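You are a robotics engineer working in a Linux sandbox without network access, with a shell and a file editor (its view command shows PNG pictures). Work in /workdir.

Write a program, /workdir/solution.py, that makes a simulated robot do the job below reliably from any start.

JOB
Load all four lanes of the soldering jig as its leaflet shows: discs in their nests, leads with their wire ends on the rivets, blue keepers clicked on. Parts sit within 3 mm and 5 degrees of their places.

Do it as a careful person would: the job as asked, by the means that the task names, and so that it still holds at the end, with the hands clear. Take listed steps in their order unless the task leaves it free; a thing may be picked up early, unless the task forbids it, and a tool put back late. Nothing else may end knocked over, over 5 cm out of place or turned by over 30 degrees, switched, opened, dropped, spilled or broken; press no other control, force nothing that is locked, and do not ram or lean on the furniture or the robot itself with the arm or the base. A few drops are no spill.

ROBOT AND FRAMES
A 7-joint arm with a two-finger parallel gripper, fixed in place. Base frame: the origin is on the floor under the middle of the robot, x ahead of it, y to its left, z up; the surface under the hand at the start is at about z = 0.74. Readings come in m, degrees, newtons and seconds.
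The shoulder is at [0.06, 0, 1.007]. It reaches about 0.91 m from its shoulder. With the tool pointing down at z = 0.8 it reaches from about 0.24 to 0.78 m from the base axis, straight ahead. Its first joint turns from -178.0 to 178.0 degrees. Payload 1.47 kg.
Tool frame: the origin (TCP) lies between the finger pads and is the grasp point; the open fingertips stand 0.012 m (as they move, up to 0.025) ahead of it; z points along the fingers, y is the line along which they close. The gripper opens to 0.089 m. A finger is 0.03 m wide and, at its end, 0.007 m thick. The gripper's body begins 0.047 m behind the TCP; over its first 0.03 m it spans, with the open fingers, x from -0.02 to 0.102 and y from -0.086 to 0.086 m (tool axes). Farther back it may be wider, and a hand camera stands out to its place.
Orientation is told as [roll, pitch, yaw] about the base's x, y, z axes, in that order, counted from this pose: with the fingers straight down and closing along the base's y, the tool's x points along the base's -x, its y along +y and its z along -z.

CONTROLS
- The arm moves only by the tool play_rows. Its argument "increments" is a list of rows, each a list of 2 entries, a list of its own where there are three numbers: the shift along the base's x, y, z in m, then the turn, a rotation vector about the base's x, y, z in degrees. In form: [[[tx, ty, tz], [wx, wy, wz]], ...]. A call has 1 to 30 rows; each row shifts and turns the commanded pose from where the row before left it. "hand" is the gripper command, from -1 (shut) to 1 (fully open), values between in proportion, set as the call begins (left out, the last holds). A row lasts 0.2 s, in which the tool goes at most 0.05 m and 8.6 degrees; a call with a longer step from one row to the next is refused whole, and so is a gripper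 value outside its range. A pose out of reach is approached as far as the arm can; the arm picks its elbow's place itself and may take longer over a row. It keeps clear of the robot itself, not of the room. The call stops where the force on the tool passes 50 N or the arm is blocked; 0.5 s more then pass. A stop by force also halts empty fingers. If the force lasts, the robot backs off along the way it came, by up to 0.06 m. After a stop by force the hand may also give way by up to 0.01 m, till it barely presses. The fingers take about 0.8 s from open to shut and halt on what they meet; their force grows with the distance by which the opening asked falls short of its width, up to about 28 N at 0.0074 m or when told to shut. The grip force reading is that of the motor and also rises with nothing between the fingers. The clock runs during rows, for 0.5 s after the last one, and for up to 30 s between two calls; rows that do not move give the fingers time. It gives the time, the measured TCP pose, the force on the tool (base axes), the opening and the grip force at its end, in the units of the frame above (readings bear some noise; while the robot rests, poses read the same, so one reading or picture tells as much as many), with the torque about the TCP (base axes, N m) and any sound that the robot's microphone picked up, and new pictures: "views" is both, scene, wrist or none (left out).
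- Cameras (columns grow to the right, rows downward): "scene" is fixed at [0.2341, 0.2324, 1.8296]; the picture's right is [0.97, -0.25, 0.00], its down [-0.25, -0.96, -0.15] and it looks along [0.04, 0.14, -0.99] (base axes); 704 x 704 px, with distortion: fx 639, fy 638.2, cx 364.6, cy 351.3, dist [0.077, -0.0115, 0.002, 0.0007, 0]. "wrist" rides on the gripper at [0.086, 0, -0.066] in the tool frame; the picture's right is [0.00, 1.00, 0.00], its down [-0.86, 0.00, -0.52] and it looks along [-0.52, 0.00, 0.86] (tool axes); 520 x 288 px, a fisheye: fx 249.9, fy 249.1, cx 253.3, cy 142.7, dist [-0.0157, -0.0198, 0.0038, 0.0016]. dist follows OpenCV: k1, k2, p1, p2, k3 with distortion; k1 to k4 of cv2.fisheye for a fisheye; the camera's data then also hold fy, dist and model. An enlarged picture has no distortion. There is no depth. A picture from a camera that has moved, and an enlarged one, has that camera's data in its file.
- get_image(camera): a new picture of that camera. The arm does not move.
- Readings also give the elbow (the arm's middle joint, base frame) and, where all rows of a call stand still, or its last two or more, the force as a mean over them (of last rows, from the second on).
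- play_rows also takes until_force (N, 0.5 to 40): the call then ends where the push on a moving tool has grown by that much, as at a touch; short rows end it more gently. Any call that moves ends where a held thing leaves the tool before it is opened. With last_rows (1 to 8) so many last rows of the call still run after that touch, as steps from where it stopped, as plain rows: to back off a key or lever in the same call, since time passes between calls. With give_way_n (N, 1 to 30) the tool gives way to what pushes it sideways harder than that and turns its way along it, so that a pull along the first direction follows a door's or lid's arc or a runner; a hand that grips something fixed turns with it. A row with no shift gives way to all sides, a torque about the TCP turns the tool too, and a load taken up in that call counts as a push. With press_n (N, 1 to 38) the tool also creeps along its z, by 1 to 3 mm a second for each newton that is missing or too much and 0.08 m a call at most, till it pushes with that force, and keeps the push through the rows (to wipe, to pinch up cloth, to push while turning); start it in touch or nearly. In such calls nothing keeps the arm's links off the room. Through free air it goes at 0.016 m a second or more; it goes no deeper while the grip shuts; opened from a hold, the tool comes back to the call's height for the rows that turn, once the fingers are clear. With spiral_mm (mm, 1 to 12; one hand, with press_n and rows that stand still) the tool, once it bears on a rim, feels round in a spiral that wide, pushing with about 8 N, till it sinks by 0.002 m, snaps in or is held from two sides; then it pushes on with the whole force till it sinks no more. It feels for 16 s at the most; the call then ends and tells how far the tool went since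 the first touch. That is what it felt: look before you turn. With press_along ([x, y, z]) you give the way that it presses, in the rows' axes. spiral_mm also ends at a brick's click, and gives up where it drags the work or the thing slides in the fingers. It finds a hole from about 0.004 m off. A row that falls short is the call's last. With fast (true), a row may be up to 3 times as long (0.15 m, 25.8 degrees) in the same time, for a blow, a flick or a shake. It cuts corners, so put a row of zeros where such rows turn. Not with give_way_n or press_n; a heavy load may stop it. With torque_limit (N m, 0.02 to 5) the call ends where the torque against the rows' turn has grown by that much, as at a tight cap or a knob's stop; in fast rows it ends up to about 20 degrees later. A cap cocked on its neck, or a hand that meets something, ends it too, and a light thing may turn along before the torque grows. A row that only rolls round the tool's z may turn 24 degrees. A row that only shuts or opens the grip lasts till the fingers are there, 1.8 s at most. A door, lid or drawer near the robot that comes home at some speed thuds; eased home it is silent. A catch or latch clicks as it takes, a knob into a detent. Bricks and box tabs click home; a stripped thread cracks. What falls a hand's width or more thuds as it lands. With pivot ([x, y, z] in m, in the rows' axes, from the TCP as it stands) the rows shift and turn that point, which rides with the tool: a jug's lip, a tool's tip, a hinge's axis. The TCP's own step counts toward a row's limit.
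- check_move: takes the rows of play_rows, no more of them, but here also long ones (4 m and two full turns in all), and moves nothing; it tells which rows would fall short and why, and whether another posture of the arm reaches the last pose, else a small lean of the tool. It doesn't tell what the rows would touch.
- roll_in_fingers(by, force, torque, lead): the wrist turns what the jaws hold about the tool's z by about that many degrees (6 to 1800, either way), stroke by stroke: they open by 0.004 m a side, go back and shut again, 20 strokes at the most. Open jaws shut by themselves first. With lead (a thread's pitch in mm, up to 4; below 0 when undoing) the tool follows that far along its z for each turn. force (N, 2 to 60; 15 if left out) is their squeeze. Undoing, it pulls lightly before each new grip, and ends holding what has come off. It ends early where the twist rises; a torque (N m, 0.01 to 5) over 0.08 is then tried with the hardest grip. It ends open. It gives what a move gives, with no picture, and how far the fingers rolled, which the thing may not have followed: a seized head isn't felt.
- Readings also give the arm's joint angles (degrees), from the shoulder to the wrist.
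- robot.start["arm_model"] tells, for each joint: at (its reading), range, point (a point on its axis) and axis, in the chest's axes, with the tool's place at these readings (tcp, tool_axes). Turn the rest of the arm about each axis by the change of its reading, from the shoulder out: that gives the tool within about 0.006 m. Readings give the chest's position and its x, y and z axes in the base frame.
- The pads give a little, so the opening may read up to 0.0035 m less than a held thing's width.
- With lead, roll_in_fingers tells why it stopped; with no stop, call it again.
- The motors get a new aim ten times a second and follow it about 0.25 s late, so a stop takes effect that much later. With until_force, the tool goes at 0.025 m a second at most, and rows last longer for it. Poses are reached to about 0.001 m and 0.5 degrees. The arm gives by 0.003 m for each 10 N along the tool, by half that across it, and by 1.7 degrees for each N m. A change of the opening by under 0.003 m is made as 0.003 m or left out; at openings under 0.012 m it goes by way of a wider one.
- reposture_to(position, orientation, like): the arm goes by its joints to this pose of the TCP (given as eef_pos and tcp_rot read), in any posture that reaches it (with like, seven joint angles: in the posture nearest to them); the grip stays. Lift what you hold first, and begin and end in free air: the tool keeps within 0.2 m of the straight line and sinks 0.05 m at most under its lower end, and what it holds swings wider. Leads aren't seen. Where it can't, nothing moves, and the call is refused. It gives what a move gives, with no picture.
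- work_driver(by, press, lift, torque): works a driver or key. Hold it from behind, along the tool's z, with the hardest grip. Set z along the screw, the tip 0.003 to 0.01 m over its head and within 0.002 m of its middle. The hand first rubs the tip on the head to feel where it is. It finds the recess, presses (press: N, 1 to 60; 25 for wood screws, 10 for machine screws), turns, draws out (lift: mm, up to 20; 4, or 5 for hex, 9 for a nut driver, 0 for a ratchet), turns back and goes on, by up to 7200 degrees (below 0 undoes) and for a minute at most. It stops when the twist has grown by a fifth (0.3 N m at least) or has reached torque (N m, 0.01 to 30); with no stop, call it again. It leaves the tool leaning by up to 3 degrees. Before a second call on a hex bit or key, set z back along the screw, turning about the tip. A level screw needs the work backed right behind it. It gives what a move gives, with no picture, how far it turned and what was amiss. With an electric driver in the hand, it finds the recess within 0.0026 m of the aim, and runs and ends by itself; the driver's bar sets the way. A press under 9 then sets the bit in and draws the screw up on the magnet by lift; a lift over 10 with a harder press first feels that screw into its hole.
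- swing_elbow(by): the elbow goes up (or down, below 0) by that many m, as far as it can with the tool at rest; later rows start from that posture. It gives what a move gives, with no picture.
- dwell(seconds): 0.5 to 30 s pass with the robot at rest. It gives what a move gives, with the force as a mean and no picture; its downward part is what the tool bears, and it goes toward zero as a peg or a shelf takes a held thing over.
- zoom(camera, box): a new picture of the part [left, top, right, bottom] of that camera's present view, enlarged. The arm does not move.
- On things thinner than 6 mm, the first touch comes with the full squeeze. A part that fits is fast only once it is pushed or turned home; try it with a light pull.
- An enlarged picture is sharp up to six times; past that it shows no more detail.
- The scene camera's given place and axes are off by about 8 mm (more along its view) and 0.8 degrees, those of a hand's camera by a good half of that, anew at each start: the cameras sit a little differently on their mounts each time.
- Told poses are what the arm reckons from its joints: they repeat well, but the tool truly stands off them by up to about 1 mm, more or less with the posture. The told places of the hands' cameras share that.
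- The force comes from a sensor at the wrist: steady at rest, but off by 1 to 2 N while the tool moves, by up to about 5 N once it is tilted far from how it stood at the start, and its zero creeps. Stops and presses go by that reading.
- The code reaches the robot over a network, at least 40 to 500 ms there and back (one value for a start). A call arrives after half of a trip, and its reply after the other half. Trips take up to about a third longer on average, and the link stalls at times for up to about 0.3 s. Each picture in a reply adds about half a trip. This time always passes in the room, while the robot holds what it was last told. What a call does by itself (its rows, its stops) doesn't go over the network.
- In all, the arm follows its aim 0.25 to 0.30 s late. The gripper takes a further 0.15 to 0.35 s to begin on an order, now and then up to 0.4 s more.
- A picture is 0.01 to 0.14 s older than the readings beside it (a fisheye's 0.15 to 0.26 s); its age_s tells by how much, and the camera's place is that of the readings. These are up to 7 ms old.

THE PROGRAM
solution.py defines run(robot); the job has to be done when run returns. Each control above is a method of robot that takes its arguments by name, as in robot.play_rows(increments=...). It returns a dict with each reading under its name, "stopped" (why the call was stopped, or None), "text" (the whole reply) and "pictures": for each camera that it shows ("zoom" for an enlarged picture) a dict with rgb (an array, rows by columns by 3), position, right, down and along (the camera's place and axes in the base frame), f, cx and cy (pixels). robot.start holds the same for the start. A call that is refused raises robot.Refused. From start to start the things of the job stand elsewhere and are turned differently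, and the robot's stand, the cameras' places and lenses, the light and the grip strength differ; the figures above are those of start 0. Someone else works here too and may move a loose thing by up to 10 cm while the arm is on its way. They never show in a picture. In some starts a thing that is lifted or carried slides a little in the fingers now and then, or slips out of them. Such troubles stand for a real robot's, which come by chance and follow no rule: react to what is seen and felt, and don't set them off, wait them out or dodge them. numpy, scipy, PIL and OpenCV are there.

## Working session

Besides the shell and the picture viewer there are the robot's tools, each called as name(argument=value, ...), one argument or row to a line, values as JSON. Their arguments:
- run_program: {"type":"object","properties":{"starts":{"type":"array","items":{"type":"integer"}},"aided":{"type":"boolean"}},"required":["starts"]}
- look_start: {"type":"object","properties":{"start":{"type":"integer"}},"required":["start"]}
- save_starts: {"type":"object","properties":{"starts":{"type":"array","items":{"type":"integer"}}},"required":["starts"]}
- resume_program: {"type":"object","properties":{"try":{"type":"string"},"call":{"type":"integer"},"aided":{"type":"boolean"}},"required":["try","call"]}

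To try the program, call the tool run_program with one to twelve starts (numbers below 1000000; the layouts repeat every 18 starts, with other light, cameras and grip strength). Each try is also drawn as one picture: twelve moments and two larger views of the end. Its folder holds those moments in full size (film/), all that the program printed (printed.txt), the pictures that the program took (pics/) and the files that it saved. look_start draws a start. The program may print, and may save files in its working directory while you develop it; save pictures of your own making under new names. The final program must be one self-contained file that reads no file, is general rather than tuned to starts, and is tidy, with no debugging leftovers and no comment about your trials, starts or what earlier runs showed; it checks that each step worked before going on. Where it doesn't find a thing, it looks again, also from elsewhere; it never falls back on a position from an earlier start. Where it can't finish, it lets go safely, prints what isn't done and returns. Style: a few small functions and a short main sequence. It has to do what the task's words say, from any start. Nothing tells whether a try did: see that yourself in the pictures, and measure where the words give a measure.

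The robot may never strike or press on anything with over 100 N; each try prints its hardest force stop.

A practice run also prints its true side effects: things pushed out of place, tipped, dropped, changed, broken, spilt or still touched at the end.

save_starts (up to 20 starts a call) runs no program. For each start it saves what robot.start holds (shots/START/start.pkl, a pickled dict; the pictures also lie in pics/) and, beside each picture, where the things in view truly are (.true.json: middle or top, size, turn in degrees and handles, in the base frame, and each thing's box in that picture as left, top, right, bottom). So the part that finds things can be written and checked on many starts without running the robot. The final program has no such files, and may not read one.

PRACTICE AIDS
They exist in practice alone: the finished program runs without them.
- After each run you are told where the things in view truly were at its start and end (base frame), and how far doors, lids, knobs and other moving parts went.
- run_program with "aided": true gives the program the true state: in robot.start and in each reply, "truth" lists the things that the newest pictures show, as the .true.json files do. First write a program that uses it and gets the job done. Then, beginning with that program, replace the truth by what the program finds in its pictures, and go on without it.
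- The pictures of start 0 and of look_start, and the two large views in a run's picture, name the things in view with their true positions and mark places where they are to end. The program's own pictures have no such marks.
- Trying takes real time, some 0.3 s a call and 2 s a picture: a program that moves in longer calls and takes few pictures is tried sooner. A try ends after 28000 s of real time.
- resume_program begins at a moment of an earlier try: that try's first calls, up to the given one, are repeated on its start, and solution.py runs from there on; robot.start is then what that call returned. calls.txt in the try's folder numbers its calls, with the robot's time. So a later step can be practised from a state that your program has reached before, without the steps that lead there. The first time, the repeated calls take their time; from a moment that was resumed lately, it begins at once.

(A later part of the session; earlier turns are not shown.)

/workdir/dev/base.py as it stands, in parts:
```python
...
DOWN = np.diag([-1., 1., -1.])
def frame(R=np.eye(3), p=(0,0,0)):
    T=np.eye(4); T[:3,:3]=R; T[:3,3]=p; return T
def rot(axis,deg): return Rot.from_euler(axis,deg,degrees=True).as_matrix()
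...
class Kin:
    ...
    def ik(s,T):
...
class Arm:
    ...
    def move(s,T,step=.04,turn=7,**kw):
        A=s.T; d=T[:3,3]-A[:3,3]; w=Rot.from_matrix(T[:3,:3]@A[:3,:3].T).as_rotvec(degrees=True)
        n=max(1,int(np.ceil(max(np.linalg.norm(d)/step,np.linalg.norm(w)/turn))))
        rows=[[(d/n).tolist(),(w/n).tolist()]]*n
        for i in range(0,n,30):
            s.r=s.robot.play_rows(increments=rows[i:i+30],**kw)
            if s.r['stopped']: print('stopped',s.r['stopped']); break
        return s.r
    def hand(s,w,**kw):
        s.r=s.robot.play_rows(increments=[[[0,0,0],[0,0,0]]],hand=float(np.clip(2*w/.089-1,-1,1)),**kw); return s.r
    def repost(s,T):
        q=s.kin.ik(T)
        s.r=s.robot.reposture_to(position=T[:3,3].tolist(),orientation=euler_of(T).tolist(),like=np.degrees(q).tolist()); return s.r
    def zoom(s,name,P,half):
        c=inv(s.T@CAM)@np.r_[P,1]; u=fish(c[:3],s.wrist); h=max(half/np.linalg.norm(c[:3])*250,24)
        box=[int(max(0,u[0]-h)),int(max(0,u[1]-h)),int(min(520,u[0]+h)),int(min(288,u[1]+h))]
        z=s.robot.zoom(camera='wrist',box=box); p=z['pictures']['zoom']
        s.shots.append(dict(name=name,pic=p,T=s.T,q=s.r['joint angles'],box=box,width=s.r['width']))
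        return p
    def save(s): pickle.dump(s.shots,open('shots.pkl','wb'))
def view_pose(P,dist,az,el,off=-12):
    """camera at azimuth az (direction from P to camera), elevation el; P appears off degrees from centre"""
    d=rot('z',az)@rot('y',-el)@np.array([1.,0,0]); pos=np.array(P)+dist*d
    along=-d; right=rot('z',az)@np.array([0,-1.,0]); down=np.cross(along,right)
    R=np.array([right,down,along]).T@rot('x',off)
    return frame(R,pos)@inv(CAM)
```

```bash
cd /workdir; cat runs/004_start4/printed.txt | head -50 | cut -c1-420; ls runs/004_start4/pics | grep png | tr '\n' ' '; cat runs/004_start4/calls.txt | head -5
```

```text
[-0.3674 -0.1517  0.      2.2574 -0.0001  1.0359  1.2035]
time_s: 2.5
eef_pos: [0.4501, -0.1503, 0.9499]
tcp_rot: [0.2, 0.1, 89.9]
ft_force: [-0.2, 0.6, -0.1]
ft_torque: [-0.09, -0.03, -0.01]
width: 0.0888
grasp_force: 0.1
joint angles: [-20.1, -8.5, -0.8, 129.2, -0.3, 59.5, 69.3]
elbow: [0.0678, -0.004, 1.305]
chest position: [0.0, 0.0001, 1.0071]
chest axes: [[1.0, 0.0, 0.0], [0.0, 1.0, 0.0], [0.0, 0.0, 1.0]]
[ 0.2  0.1 89.9] [ 0.4501 -0.1503  0.9499]
taken dict_keys(['stopped', 'text', 'taken', 'pictures'])
[[-0.0017 -0.8566 -0.516   0.0863]
 [ 1.     -0.0006 -0.0023  0.0001]
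 [ 0.0017 -0.516   0.8566 -0.0667]
 [ 0.      0.      0.      1.    ]] [[ 0.     -0.8571 -0.5151  0.086 ]
 [ 1.      0.      0.      0.    ]
 [ 0.     -0.5151  0.8571 -0.066 ]
 [ 0.      0.      0.      1.    ]]
[0, 0, 520, 288] 0.49 times; it has an f, cx and cy of its own {'position': array([ 0.4499, -0.2364,  1.0167]), 'right': array([-1.    ,  0.0041,  0.0014]), 'down': array([0.0042, 0.8575, 0.5144]), 'along': array([ 0.0009,  0.5144, -0.8575]), 'f': 121.3, 'cx': 259.8, 'cy': 259.8, 'age_s': 0.219, 'rgb': (520, 520, 3)}
[200, 100, 300, 200] 5.02 times; it has an f, cx and cy of its own {'position': array([ 0.4499, -0.2364,  1.0167]), 'right': array([-1.    ,  0.0042,  0.0014]), 'down': array([0.0043, 0.8576, 0.5144]), 'along': array([ 0.0009,  0.5144, -0.8576]), 'f': 1255.2, 'cx': 277.5, 'cy': 220.8, 'age_s': 0.217, 'rgb': (520, 520, 3)}
[100, 50, 400, 150] 1.41 times; it has an f, cx and cy of its own {'position': array([ 0.4499, -0.2363,  1.0167]), 'right': array([-1.    ,  0.0042,  0.0014]), 'down': array([0.0043, 0.8575, 0.5144]), 'along': array([ 0.001 ,  0.5144, -0.8576]), 'f': 352.0, 'cx': 267.6, 'cy': 335.0, 'age_s': 0.214, 'rgb': (520, 520, 3)}
[236, 120, 284, 168] 7.76 times; it has an f, cx and cy of its own {'position': array([ 0.4498, -0.2364,  1.0167]), 'right': array([-1.    ,  0.0043,  0.0014]), 'down': array([0.0044, 0.8576, 0.5144]), 'along': array([ 0.001 ,  0.5144, -0.8576]), 'f': 1939.8, 'cx': 207.3, 'cy': 249.8, 'age_s': 0.212, 'rgb': (520, 520, 3)}
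[300, 180, 480, 288] 1.04 times; it has an f, cx and cy of its own {'position': array([ 0.4499, -0.2364,  1.0167]), 'right': array([-1.    ,  0.0043,  0.0014]), 'down': array([0.0044, 0.8576, 0.5144]), 'along': array([ 0.001 ,  0.5144, -0.8576]), 'f': 261.1, 'cx': -40.0, 'cy': -40.0, 'age_s': 0.2, 'rgb': (520, 520, 3)}
0.089 0.0888 0.1 4.8 [0.45, -0.1504, 0.9499]
0.06 0.06 0.1 6.5 [0.45, -0.1504, 0.9499]
0.04 0.04 0.0 7.9 [0.45, -0.1503, 0.9499]
0.02 0.02 0.0 9.6 [0.45, -0.1503, 0.9499]
0.014 0.014 0.0 11.1 [0.45, -0.1503, 0.9499]
0.008 0.008 0.0 12.3 [0.45, -0.1504, 0.9499]
0 0.0 22.9 13.8 [0.45, -0.1503, 0.9499]
[0.45, -0.1503, 0.9499] [0.1, 0.1, 89.8]
[0.45, -0.1504, 0.9499] [0.1, 0.1, 89.8]
[0.45, -0.1503, 0.9499] [0.2, 0.1, 89.8]
[0.45, -0.1503, 0.9499] [0.1, 0.1, 89.8]
[0.45, -0.1504, 0.9499] [0.2, 0.1, 89.8]
[0.45, -0.1503, 0.9499] [0.1, 0.1, 89.8]
[0.4512, -0.1496, 0.9499] [0.2, 0.1, 89.8]
[0.4511, -0.1498, 0.9499] [0.2, 0.1, 89.8]
[0.5511, -0.0997, 0.9003] [-0.2, 0.0, 60.4] [-15.0, 9.9, 3.7, 116.3, -0.9, 53.6, 108.9] 23.0
[0.5491, -0.1005, 0.9001] [-0.3, 0.0, 59.9] [-15.1, 9.6, 3.6, 116.8, -0.8, 53.4, 109.1] 23.9
[0.5502, -0.0996, 0.8991] [0.2, 0.1, 59.9] [-15.0, 10.2, 3.7, 116.1, -0.9, 54.0, 109.2] 24.8
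time_s: 24.8
eef_pos: [0.5502, -0.0996, 0.8991]
tcp_rot: [0.2, 0.1, 59.9]
ft_force: [0.4, 0.0, -0.1]
ft_torque: [-0.02, 0.07, 0.0]
width: 0.0
000_scene.png 000_wrist.png 002_wrist.png 003_zoom.png 004_zoom.png 005_zoom.png 006_zoom.png 007_zoom.png 008_scene.png 008_wrist.png 009_scene.png 009_wrist.png 010_scene.png 010_wrist.png 011_scene.png 011_wrist.png 012_scene.png 012_wrist.png 013_scene.png 013_wrist.png 014_scene.png 014_wrist.png 015_zoom.png 1 2.5 s reposture_to
2 2.7 s get_image
3 2.9 s zoom
4 3.2 s zoom
5 3.4 s zoom
```

```bash
cd /workdir; cat > dev/tile.py <<'E'
import sys,cv2,numpy as np
def tile(ims,cols,out,scale=1):
    ims=[cv2.imread(i) if isinstance(i,str) else i for i in ims]
    h=max(i.shape[0] for i in ims); w=max(i.shape[1] for i in ims)
    rows=-(-len(ims)//cols); M=np.zeros((rows*h,cols*w,3),np.uint8)
    for k,i in enumerate(ims): M[k//cols*h:k//cols*h+i.shape[0],k%cols*w:k%cols*w+i.shape[1]]=i
    if scale!=1: M=cv2.resize(M,None,fx=scale,fy=scale,interpolation=cv2.INTER_AREA)
    cv2.imwrite(out,M)
if __name__=='__main__': tile(sys.argv[3:],int(sys.argv[1]),'/workdir/dev/a.png',float(sys.argv[2]))
E
cd runs/004_start4/pics; python3 /workdir/dev/tile.py 3 1 002_wrist.png 010_wrist.png 014_wrist.png 003_zoom.png 007_zoom.png 015_zoom.png
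```

```text
(no output)
```

View /workdir/dev/a.png

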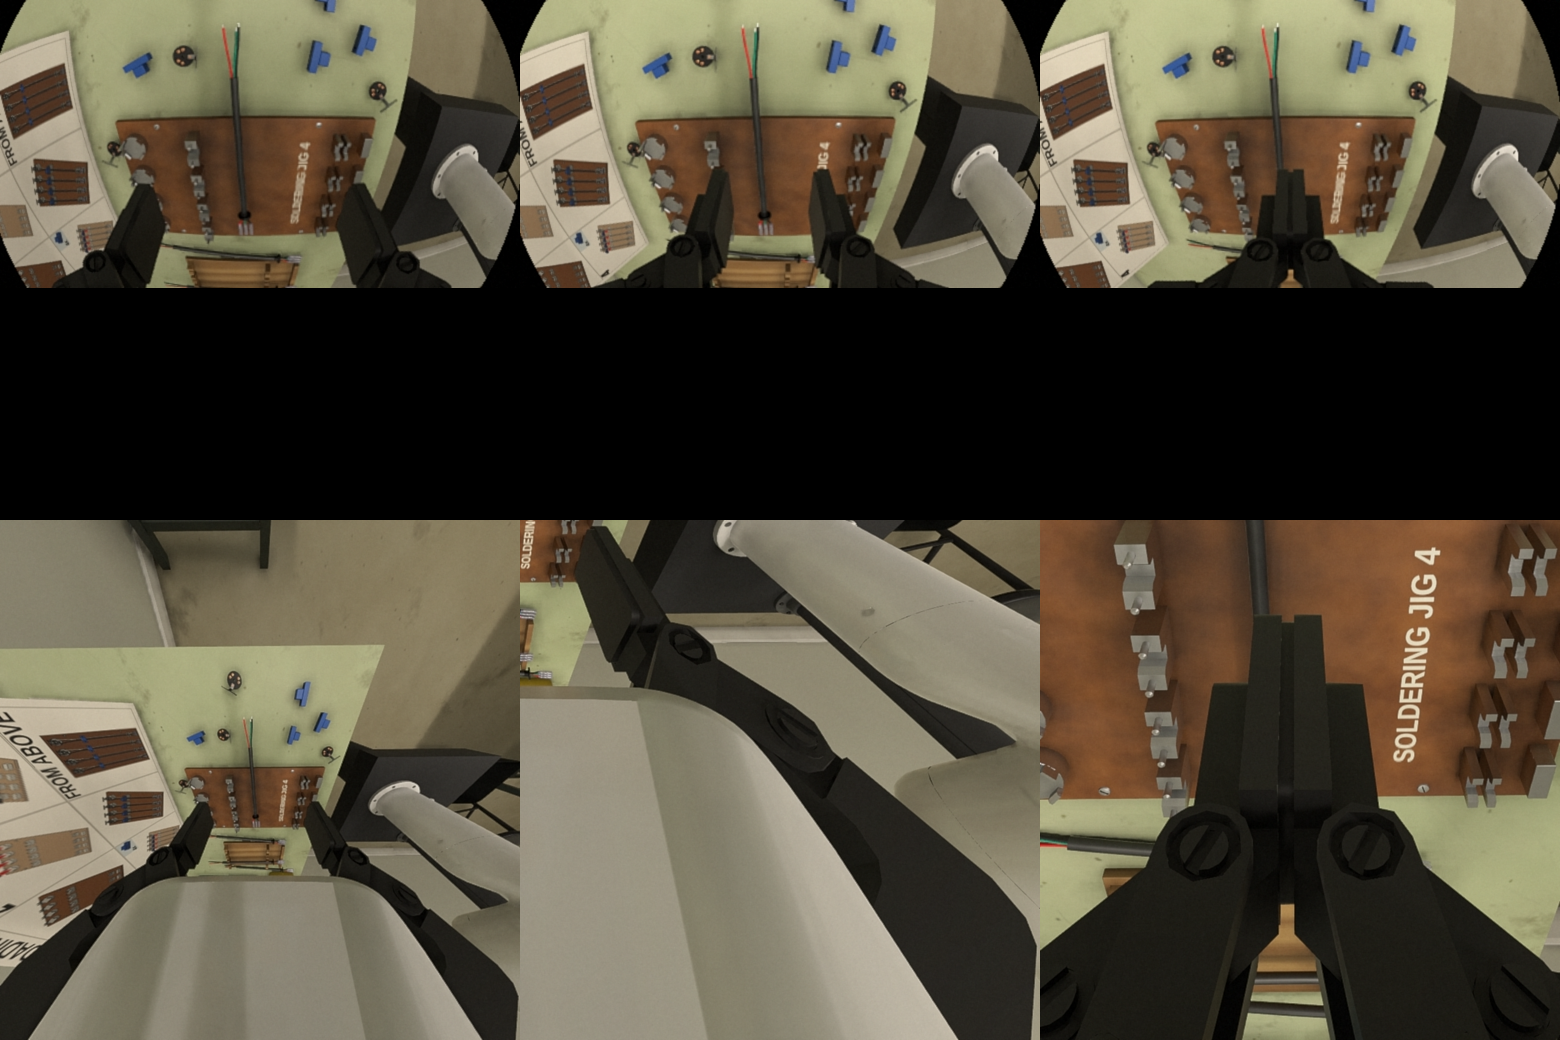

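```bash
cd /workdir; python3 - <<'E'
import pickle,numpy as np,cv2
def unp(p,uv,z):
    K=np.array([[p['f'],0,p['cx']],[0,p['fy'],p['cy']],[0,0,1]])
    n=cv2.undistortPoints(np.array(uv,float).reshape(-1,1,2),K,p['dist']).reshape(-1,2)
    d=n[:,:1]*p['right']+n[:,1:]*p['down']+p['along']
    return p['position']+d*((z-p['position'][2])/d[:,2:])
np.set_printoptions(precision=3,suppress=True)
for s,uv in [(4,[(287,258),(453,222),(524,476),(350,520),(315,266),(432,240),(330,328),(450,298),(365,472),(373,502),(231,214),(538,161)]),(8,[(224,338),(315,268),(440,394),(351,478),(245,338),(310,285)]),(15,[(1105-704,982-704),(1209-704,1055-704),(1037-704,1189-704),(945-704,1085-704),(1113-704,993-704),(1183-704,1047-704)]),(5,[(1030-704,227),(1150-704,279),(1062-704,470),(934-704,410),(1040-704,245),(1125-704,284)]),(17,[(1091-704,190),(1211-704,259),(1102-704,445),(981-704,376),(1100-704,209),(1186-704,259)])]:
    p=pickle.load(open(f'shots/{s}/start.pkl','rb'))['pictures']['scene']
    P=unp(p,uv,.748); print(s); print(np.c_[P[:,:2],np.hypot(P[:,0]-.06,P[:,1])].T)
E
cat > dev/e2.py <<'E'
def run(robot):
    a=Arm(robot)
    a.repost(frame(rot('z',90)@DOWN,(.45,-.15,.95)))
    a.hand(.089)
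    pts={'nestA':(.615,-.075,.755),'nestB':(.615,.03,.755),'sadA':(.53,-.075,.76),'footA':(.335,-.075,.755),'footB':(.335,.03,.755),
         'disc':(.523,-.185,.75),'disc2':(.493,-.273,.75),'keep':(.583,-.178,.747),'keep2':(.374,-.182,.747),'tip':(.462,-.195,.755),'tail':(.47,.07,.755)}
    half={'nestA':.03,'nestB':.03,'sadA':.03,'footA':.035,'footB':.035,'disc':.025,'disc2':.025,'keep':.025,'keep2':.025,'tip':.04,'tail':.04}
    plan=[('nestA',-90,80),('nestA',-90,45),('nestA',-135,40),('nestA',150,40),('nestA',90,55),
          ('sadA',90,50),('sadA',0,50),('sadA',0,85),('sadA',-90,40),
          ('footA',-90,35),('footA',-30,40),('footA',0,85),('footA',60,40),
          ('tail',60,40),('tail',0,35),('tail',0,85),('tip',0,85),('tip',0,30),('tip',-60,40),
          ('disc',-90,25),('disc',-90,85),('disc',0,30),('disc2',-30,25),('keep',-90,35),('keep',-120,80),('keep2',0,30),('keep2',-90,30)]
    for name,az,el in plan:
        P=np.array(pts[name]); 
        for dist in np.arange(.15,.4,.01):
            T=view_pose(P,dist,az,el,-10)
            low=min((T@[x,y,z,1])[2] for x in(-.02,.02) for y in (-.055,.055) for z in (.015,))
            if low>.80: break
        q=a.kin.ik(T)
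        if q is None: print('no ik',name,az,el); continue
        up=a.T; up[2,3]=max(up[2,3],.9); a.move(up)
        U=T.copy(); U[2,3]=max(U[2,3],.9)
        q7=a.r['joint angles'][6]
        try:
            if abs(np.degrees(q[6])-q7)>170 or a.kin.ik(U) is None: a.repost(U)
            else: a.move(U)
        except Exception as e: print(e); continue
        a.move(T); robot.dwell(seconds=.5); a.r=robot.dwell(seconds=.5)
        print(name,az,el,round(dist,2),a.r['eef_pos'],a.r['joint angles'])
        a.zoom(f'{name}_{az}_{el}',P,half[name])
        z=robot.zoom(camera='wrist',box=[140,20,380,260]); a.shots.append(dict(name='wide',pic=z['pictures']['zoom'],T=a.T))
        a.save()
E
cat dev/base.py dev/e2.py > solution.py
```

```text
4
[[ 0.622  0.62   0.279  0.277  0.603  0.603  0.518  0.521  0.329  0.291
   0.699  0.677]
 [ 0.123 -0.101 -0.102  0.119  0.09  -0.067  0.09  -0.071  0.088  0.087
   0.182 -0.232]
 [ 0.576  0.569  0.242  0.247  0.551  0.547  0.466  0.466  0.283  0.247
   0.664  0.659]]
8
[[0.496 0.651 0.406 0.249 0.498 0.614]
 [0.636 0.478 0.233 0.386 0.597 0.485]
 [0.771 0.76  0.417 0.429 0.74  0.736]]
15
[[0.524 0.696 0.452 0.292 0.539 0.656]
 [0.502 0.35  0.094 0.257 0.476 0.364]
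 [0.684 0.726 0.403 0.346 0.676 0.698]]
5
[[0.545 0.551 0.21  0.205 0.524 0.525]
 [0.466 0.251 0.241 0.463 0.438 0.284]
 [0.673 0.551 0.284 0.486 0.638 0.545]]
17
[[0.435 0.591 0.345 0.189 0.441 0.552]
 [0.665 0.506 0.266 0.419 0.631 0.516]
 [0.763 0.733 0.389 0.439 0.737 0.713]]
```

run_program(
  starts=[4],
  aided=true,
)

```text
start 4: the program ran to its end; ended at 202 s after 177 calls; force stops 0; side effects: none; picture: runs/005_start4/film.png
truly, at the start (base frame, m): black holder disc middle [0.523, -0.185, 0.751], turned -6.0 degrees; straight holder lead middle [0.464, 0.385, 0.757], turned -84.0 degrees; black holder disc middle [0.289, -0.143, 0.751], turned -49.0 degrees; straight holder lead middle [0.509, 0.313, 0.766], turned -90.0 degrees; black holder disc middle [0.493, -0.273, 0.751], turned -118.0 degrees; straight holder lead middle [0.466, -0.062, 0.756], turned -178.0 degrees; black holder disc middle [0.654, -0.058, 0.751], turned -112.0 degrees; straight holder lead middle [0.512, 0.182, 0.747], turned -97.0 degrees; blue keeper middle [0.371, -0.255, 0.747], turned 86.0 degrees; blue keeper middle [0.374, -0.182, 0.747], turned -99.0 degrees; blue keeper middle [0.319, -0.206, 0.747], turned -103.0 degrees; blue keeper middle [0.583, -0.178, 0.747], turned -160.0 degrees; leaflet middle [0.796, -0.039, 0.873], turned -93.0 degrees
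truly, at the end (base frame, m): black holder disc middle [0.523, -0.185, 0.751], turned -6.0 degrees; straight holder lead middle [0.464, 0.385, 0.757], turned -84.0 degrees; black holder disc middle [0.289, -0.143, 0.751], turned -49.0 degrees; straight holder lead middle [0.509, 0.313, 0.766], turned -90.0 degrees; black holder disc middle [0.493, -0.273, 0.751], turned -118.0 degrees; straight holder lead middle [0.466, -0.062, 0.756], turned -178.0 degrees; black holder disc middle [0.654, -0.058, 0.751], turned -112.0 degrees; straight holder lead middle [0.512, 0.182, 0.747], turned -97.0 degrees; blue keeper middle [0.371, -0.255, 0.747], turned 86.0 degrees; blue keeper middle [0.374, -0.182, 0.747], turned -99.0 degrees; blue keeper middle [0.319, -0.206, 0.747], turned -103.0 degrees; blue keeper middle [0.583, -0.178, 0.747], turned -160.0 degrees; leaflet middle [0.796, -0.039, 0.873], turned -93.0 degrees
nestA -90 80 0.15 [0.6151, -0.0289, 0.8216] [-5.1, 26.8, 6.3, 106.5, -18.6, 48.5, 103.0]
nestA -90 45 0.15 [0.6153, -0.0754, 0.8367] [-27.8, 31.2, 14.1, 98.8, 18.9, 58.6, 63.8]
nestA -135 40 0.15 [0.6097, -0.0807, 0.8348] [-25.9, 20.2, 12.4, 120.1, 41.9, 31.8, 85.4]
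nestA 150 40 0.15 [0.6086, -0.0705, 0.8351] [-4.7, 16.4, -4.2, 128.6, -49.0, 12.1, -112.6]
nestA 90 55 0.15 [0.6154, -0.0883, 0.8349] [-4.5, 25.9, -0.1, 105.9, -18.4, 48.7, -82.4]
sadA 90 50 0.15 [0.5304, -0.0812, 0.8401] [-2.6, 11.8, -0.6, 126.2, -27.7, 44.4, -72.7]
sadA 0 50 0.15 [0.5234, -0.0751, 0.8406] [-2.7, 23.3, -6.1, 106.2, -0.1, 69.6, -8.8]
sadA 0 85 0.15 [0.4792, -0.0754, 0.8219] [-0.9, -0.3, -8.9, 151.1, 10.4, 13.5, -19.3]
sadA -90 40 0.15 [0.5304, -0.0822, 0.8399] [-10.2, 19.5, -11.9, 115.5, 35.4, 62.4, 46.6]
footA -90 35 0.15 [0.335, -0.0904, 0.8352] [-16.3, -5.5, -20.5, 148.5, 28.3, 61.6, 34.4]
footA -30 40 0.15 [0.3412, -0.0787, 0.8349] [-7.1, 1.9, -12.4, 137.7, 5.9, 69.2, 6.9]
no ik footA 0 85
footA 60 40 0.15 [0.3384, -0.0685, 0.8351] [8.4, -10.0, -5.7, 152.4, -30.0, 57.9, -36.2]
tail 60 40 0.15 [0.4736, 0.0767, 0.836] [16.7, 18.1, 3.4, 116.4, -20.5, 70.0, -28.6]
tail 0 35 0.15 [0.4844, 0.0704, 0.8345] [10.2, 29.3, -3.7, 99.8, 5.5, 84.9, 4.3]
tail 0 85 0.16 [0.4204, 0.0704, 0.8272] [8.2, -11.7, 2.9, 162.1, -10.1, 14.2, 20.5]
tip 0 85 0.16 [0.4114, -0.1949, 0.8267] [14.9, -6.7, -46.3, 153.8, 12.1, 17.4, -43.0]
tip 0 30 0.15 [0.4842, -0.1945, 0.833] [3.7, 42.6, -29.6, 86.2, 3.6, 91.6, -26.5]
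tip -60 40 0.15 [0.4664, -0.2023, 0.8358] [0.2, 32.5, -39.3, 102.3, 29.9, 82.6, 8.4]
disc -90 25 0.15 [0.523, -0.213, 0.8253] [-12.8, 45.2, -36.3, 88.6, 52.2, 95.3, 26.3]
disc -90 85 0.16 [0.5227, -0.1351, 0.8224] [40.3, 21.4, -52.3, 128.4, 2.0, 35.4, 78.8]
disc 0 30 0.15 [0.5447, -0.1842, 0.8281] [0.9, 55.6, -29.4, 63.9, 8.7, 101.6, -25.9]
no ik disc2 -30 25
keep -90 35 0.15 [0.5833, -0.1919, 0.8265] [-6.4, 45.1, -34.9, 84.7, 49.9, 85.9, 35.0]
keep -120 80 0.16 [0.6047, -0.1399, 0.8247] [32.9, 43.4, -53.4, 100.1, 27.5, 57.3, 91.1]
keep2 0 30 0.15 [0.3951, -0.1814, 0.8248] [12.8, 29.2, -37.1, 111.7, 1.0, 80.4, -26.8]
keep2 -90 30 0.15 [0.3743, -0.2038, 0.8248] [0.5, 26.6, -52.1, 121.4, 42.2, 83.0, 14.2]
```

```bash
cd /workdir; cat > dev/showshots.py <<'E'
import pickle,sys,cv2
sys.path.insert(0,'/workdir/dev')
from tile import tile
S=[s for s in pickle.load(open(sys.argv[1]+'/shots.pkl','rb')) if s['name']!='wide']
ims=[]
for i in map(int,sys.argv[2:]):
    s=S[i]; im=s['pic']['rgb'][:,:,::-1].copy(); im=(255*(im/255.)**.75).astype('uint8'); cv2.putText(im,f"{i} {s['name']}",(5,20),0,.6,(0,0,255),2); ims.append(im)
tile(ims,3,'/workdir/dev/a.png')
E
python3 dev/showshots.py runs/005_start4 0 1 2 3 4 5 6 7 8; cp dev/a.png dev/b.png;  python3 dev/showshots.py runs/005_start4 9 10 11 12 13 14 15 16 17
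```

```text
(no output)
```

View /workdir/dev/b.png

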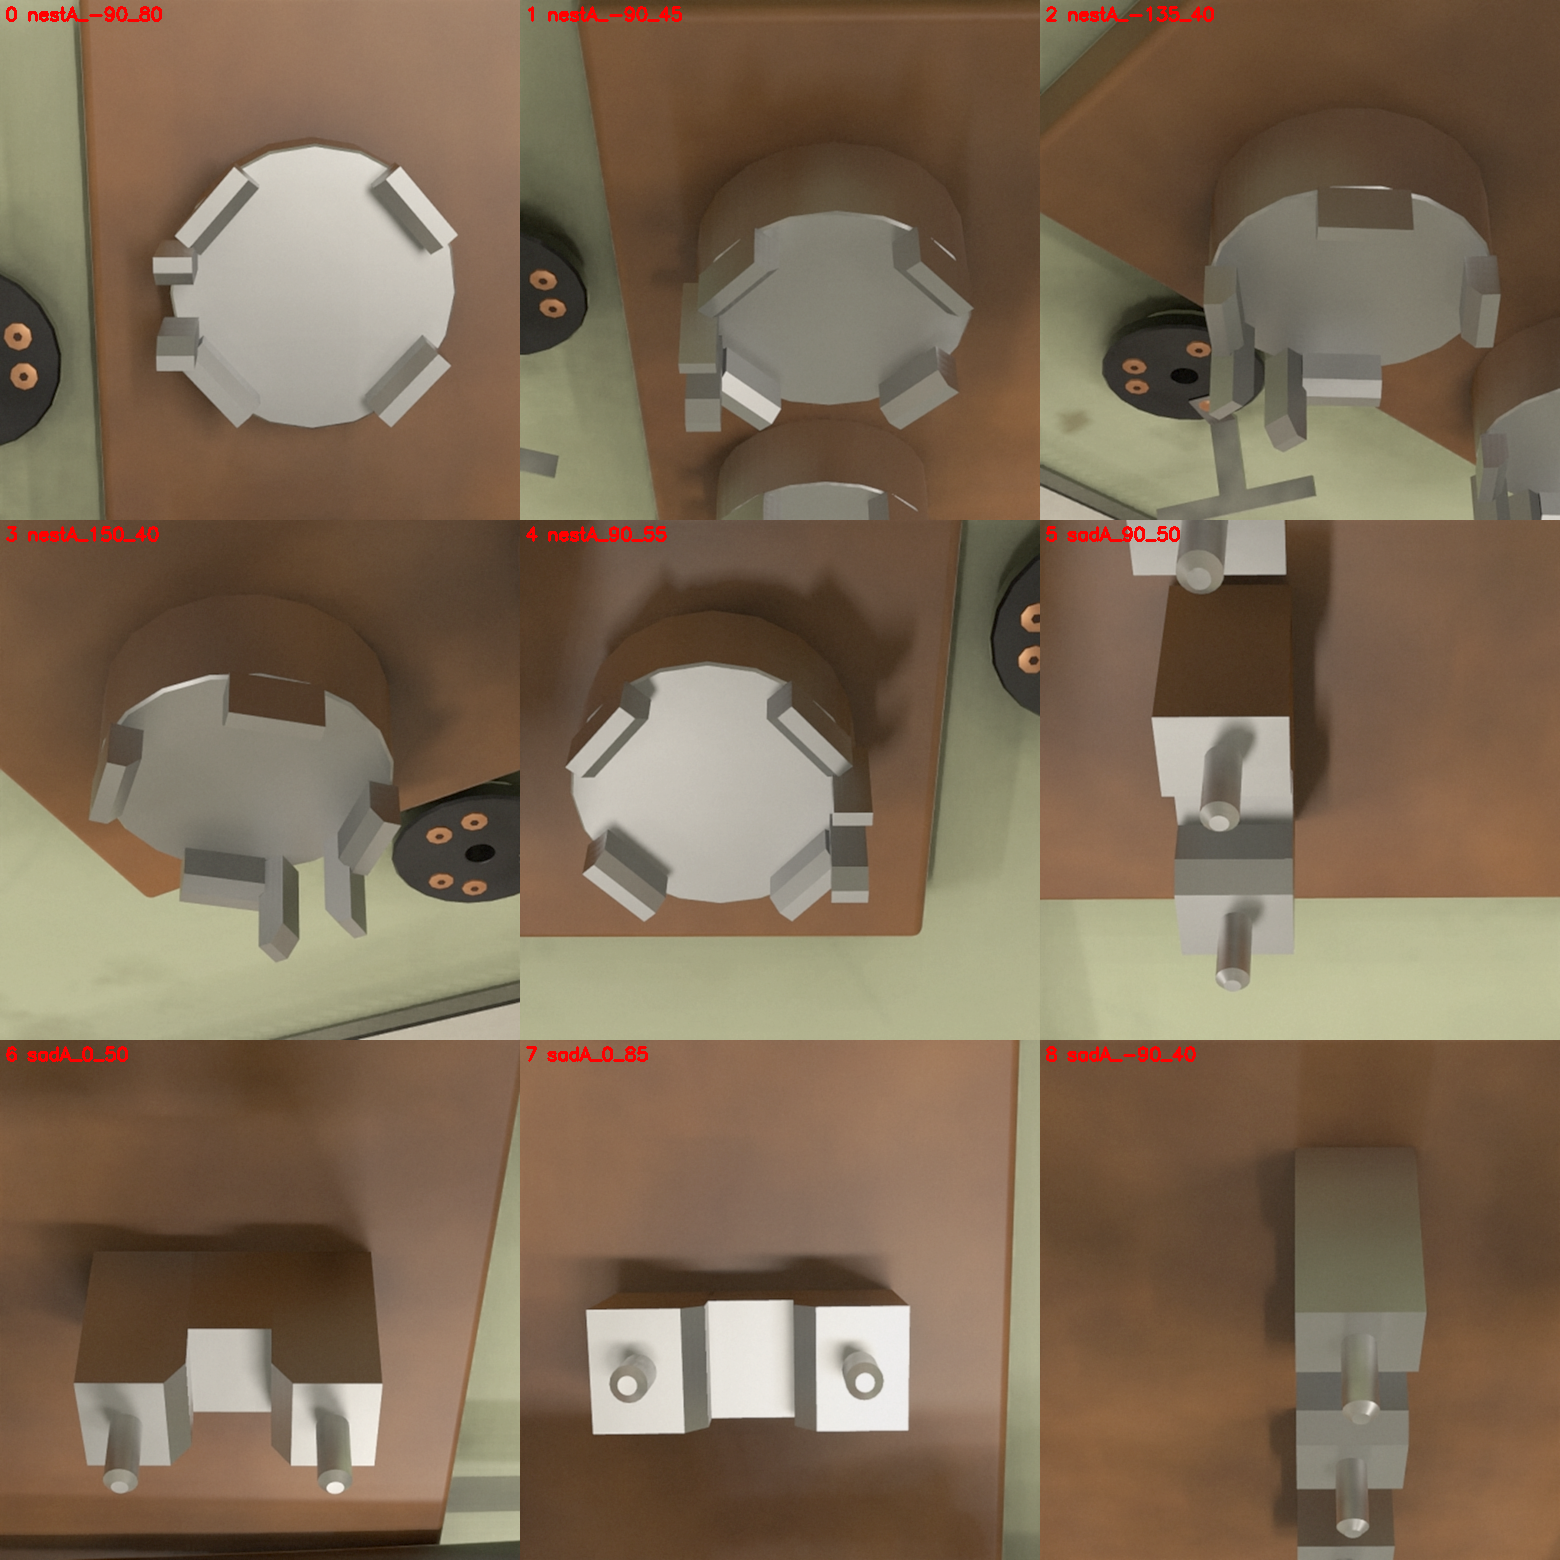

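View /workdir/dev/a.png

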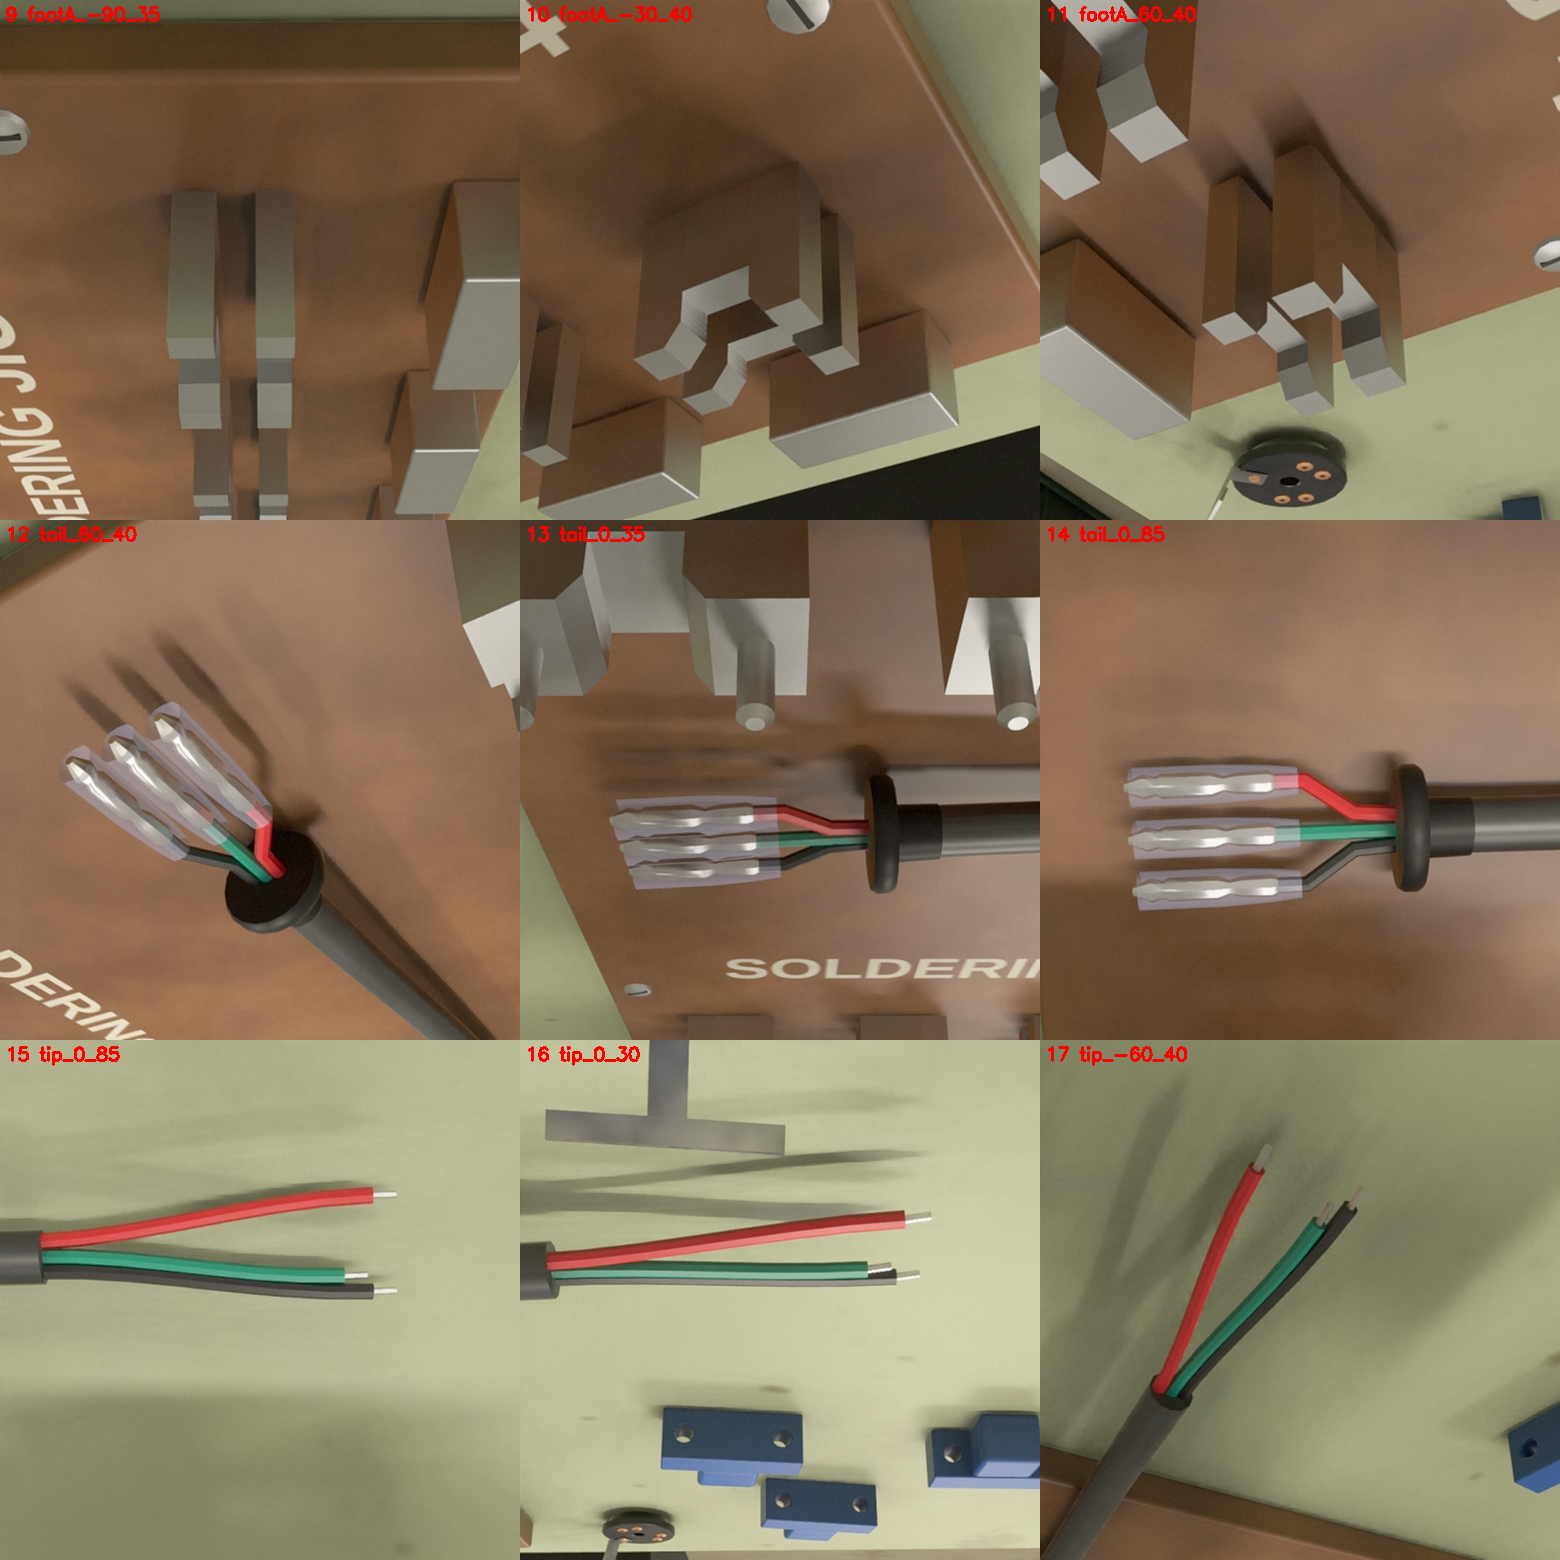

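```bash
cd /workdir; python3 dev/showshots.py runs/005_start4 18 19 20 21 22 23 24
```

```text
(no output)
```

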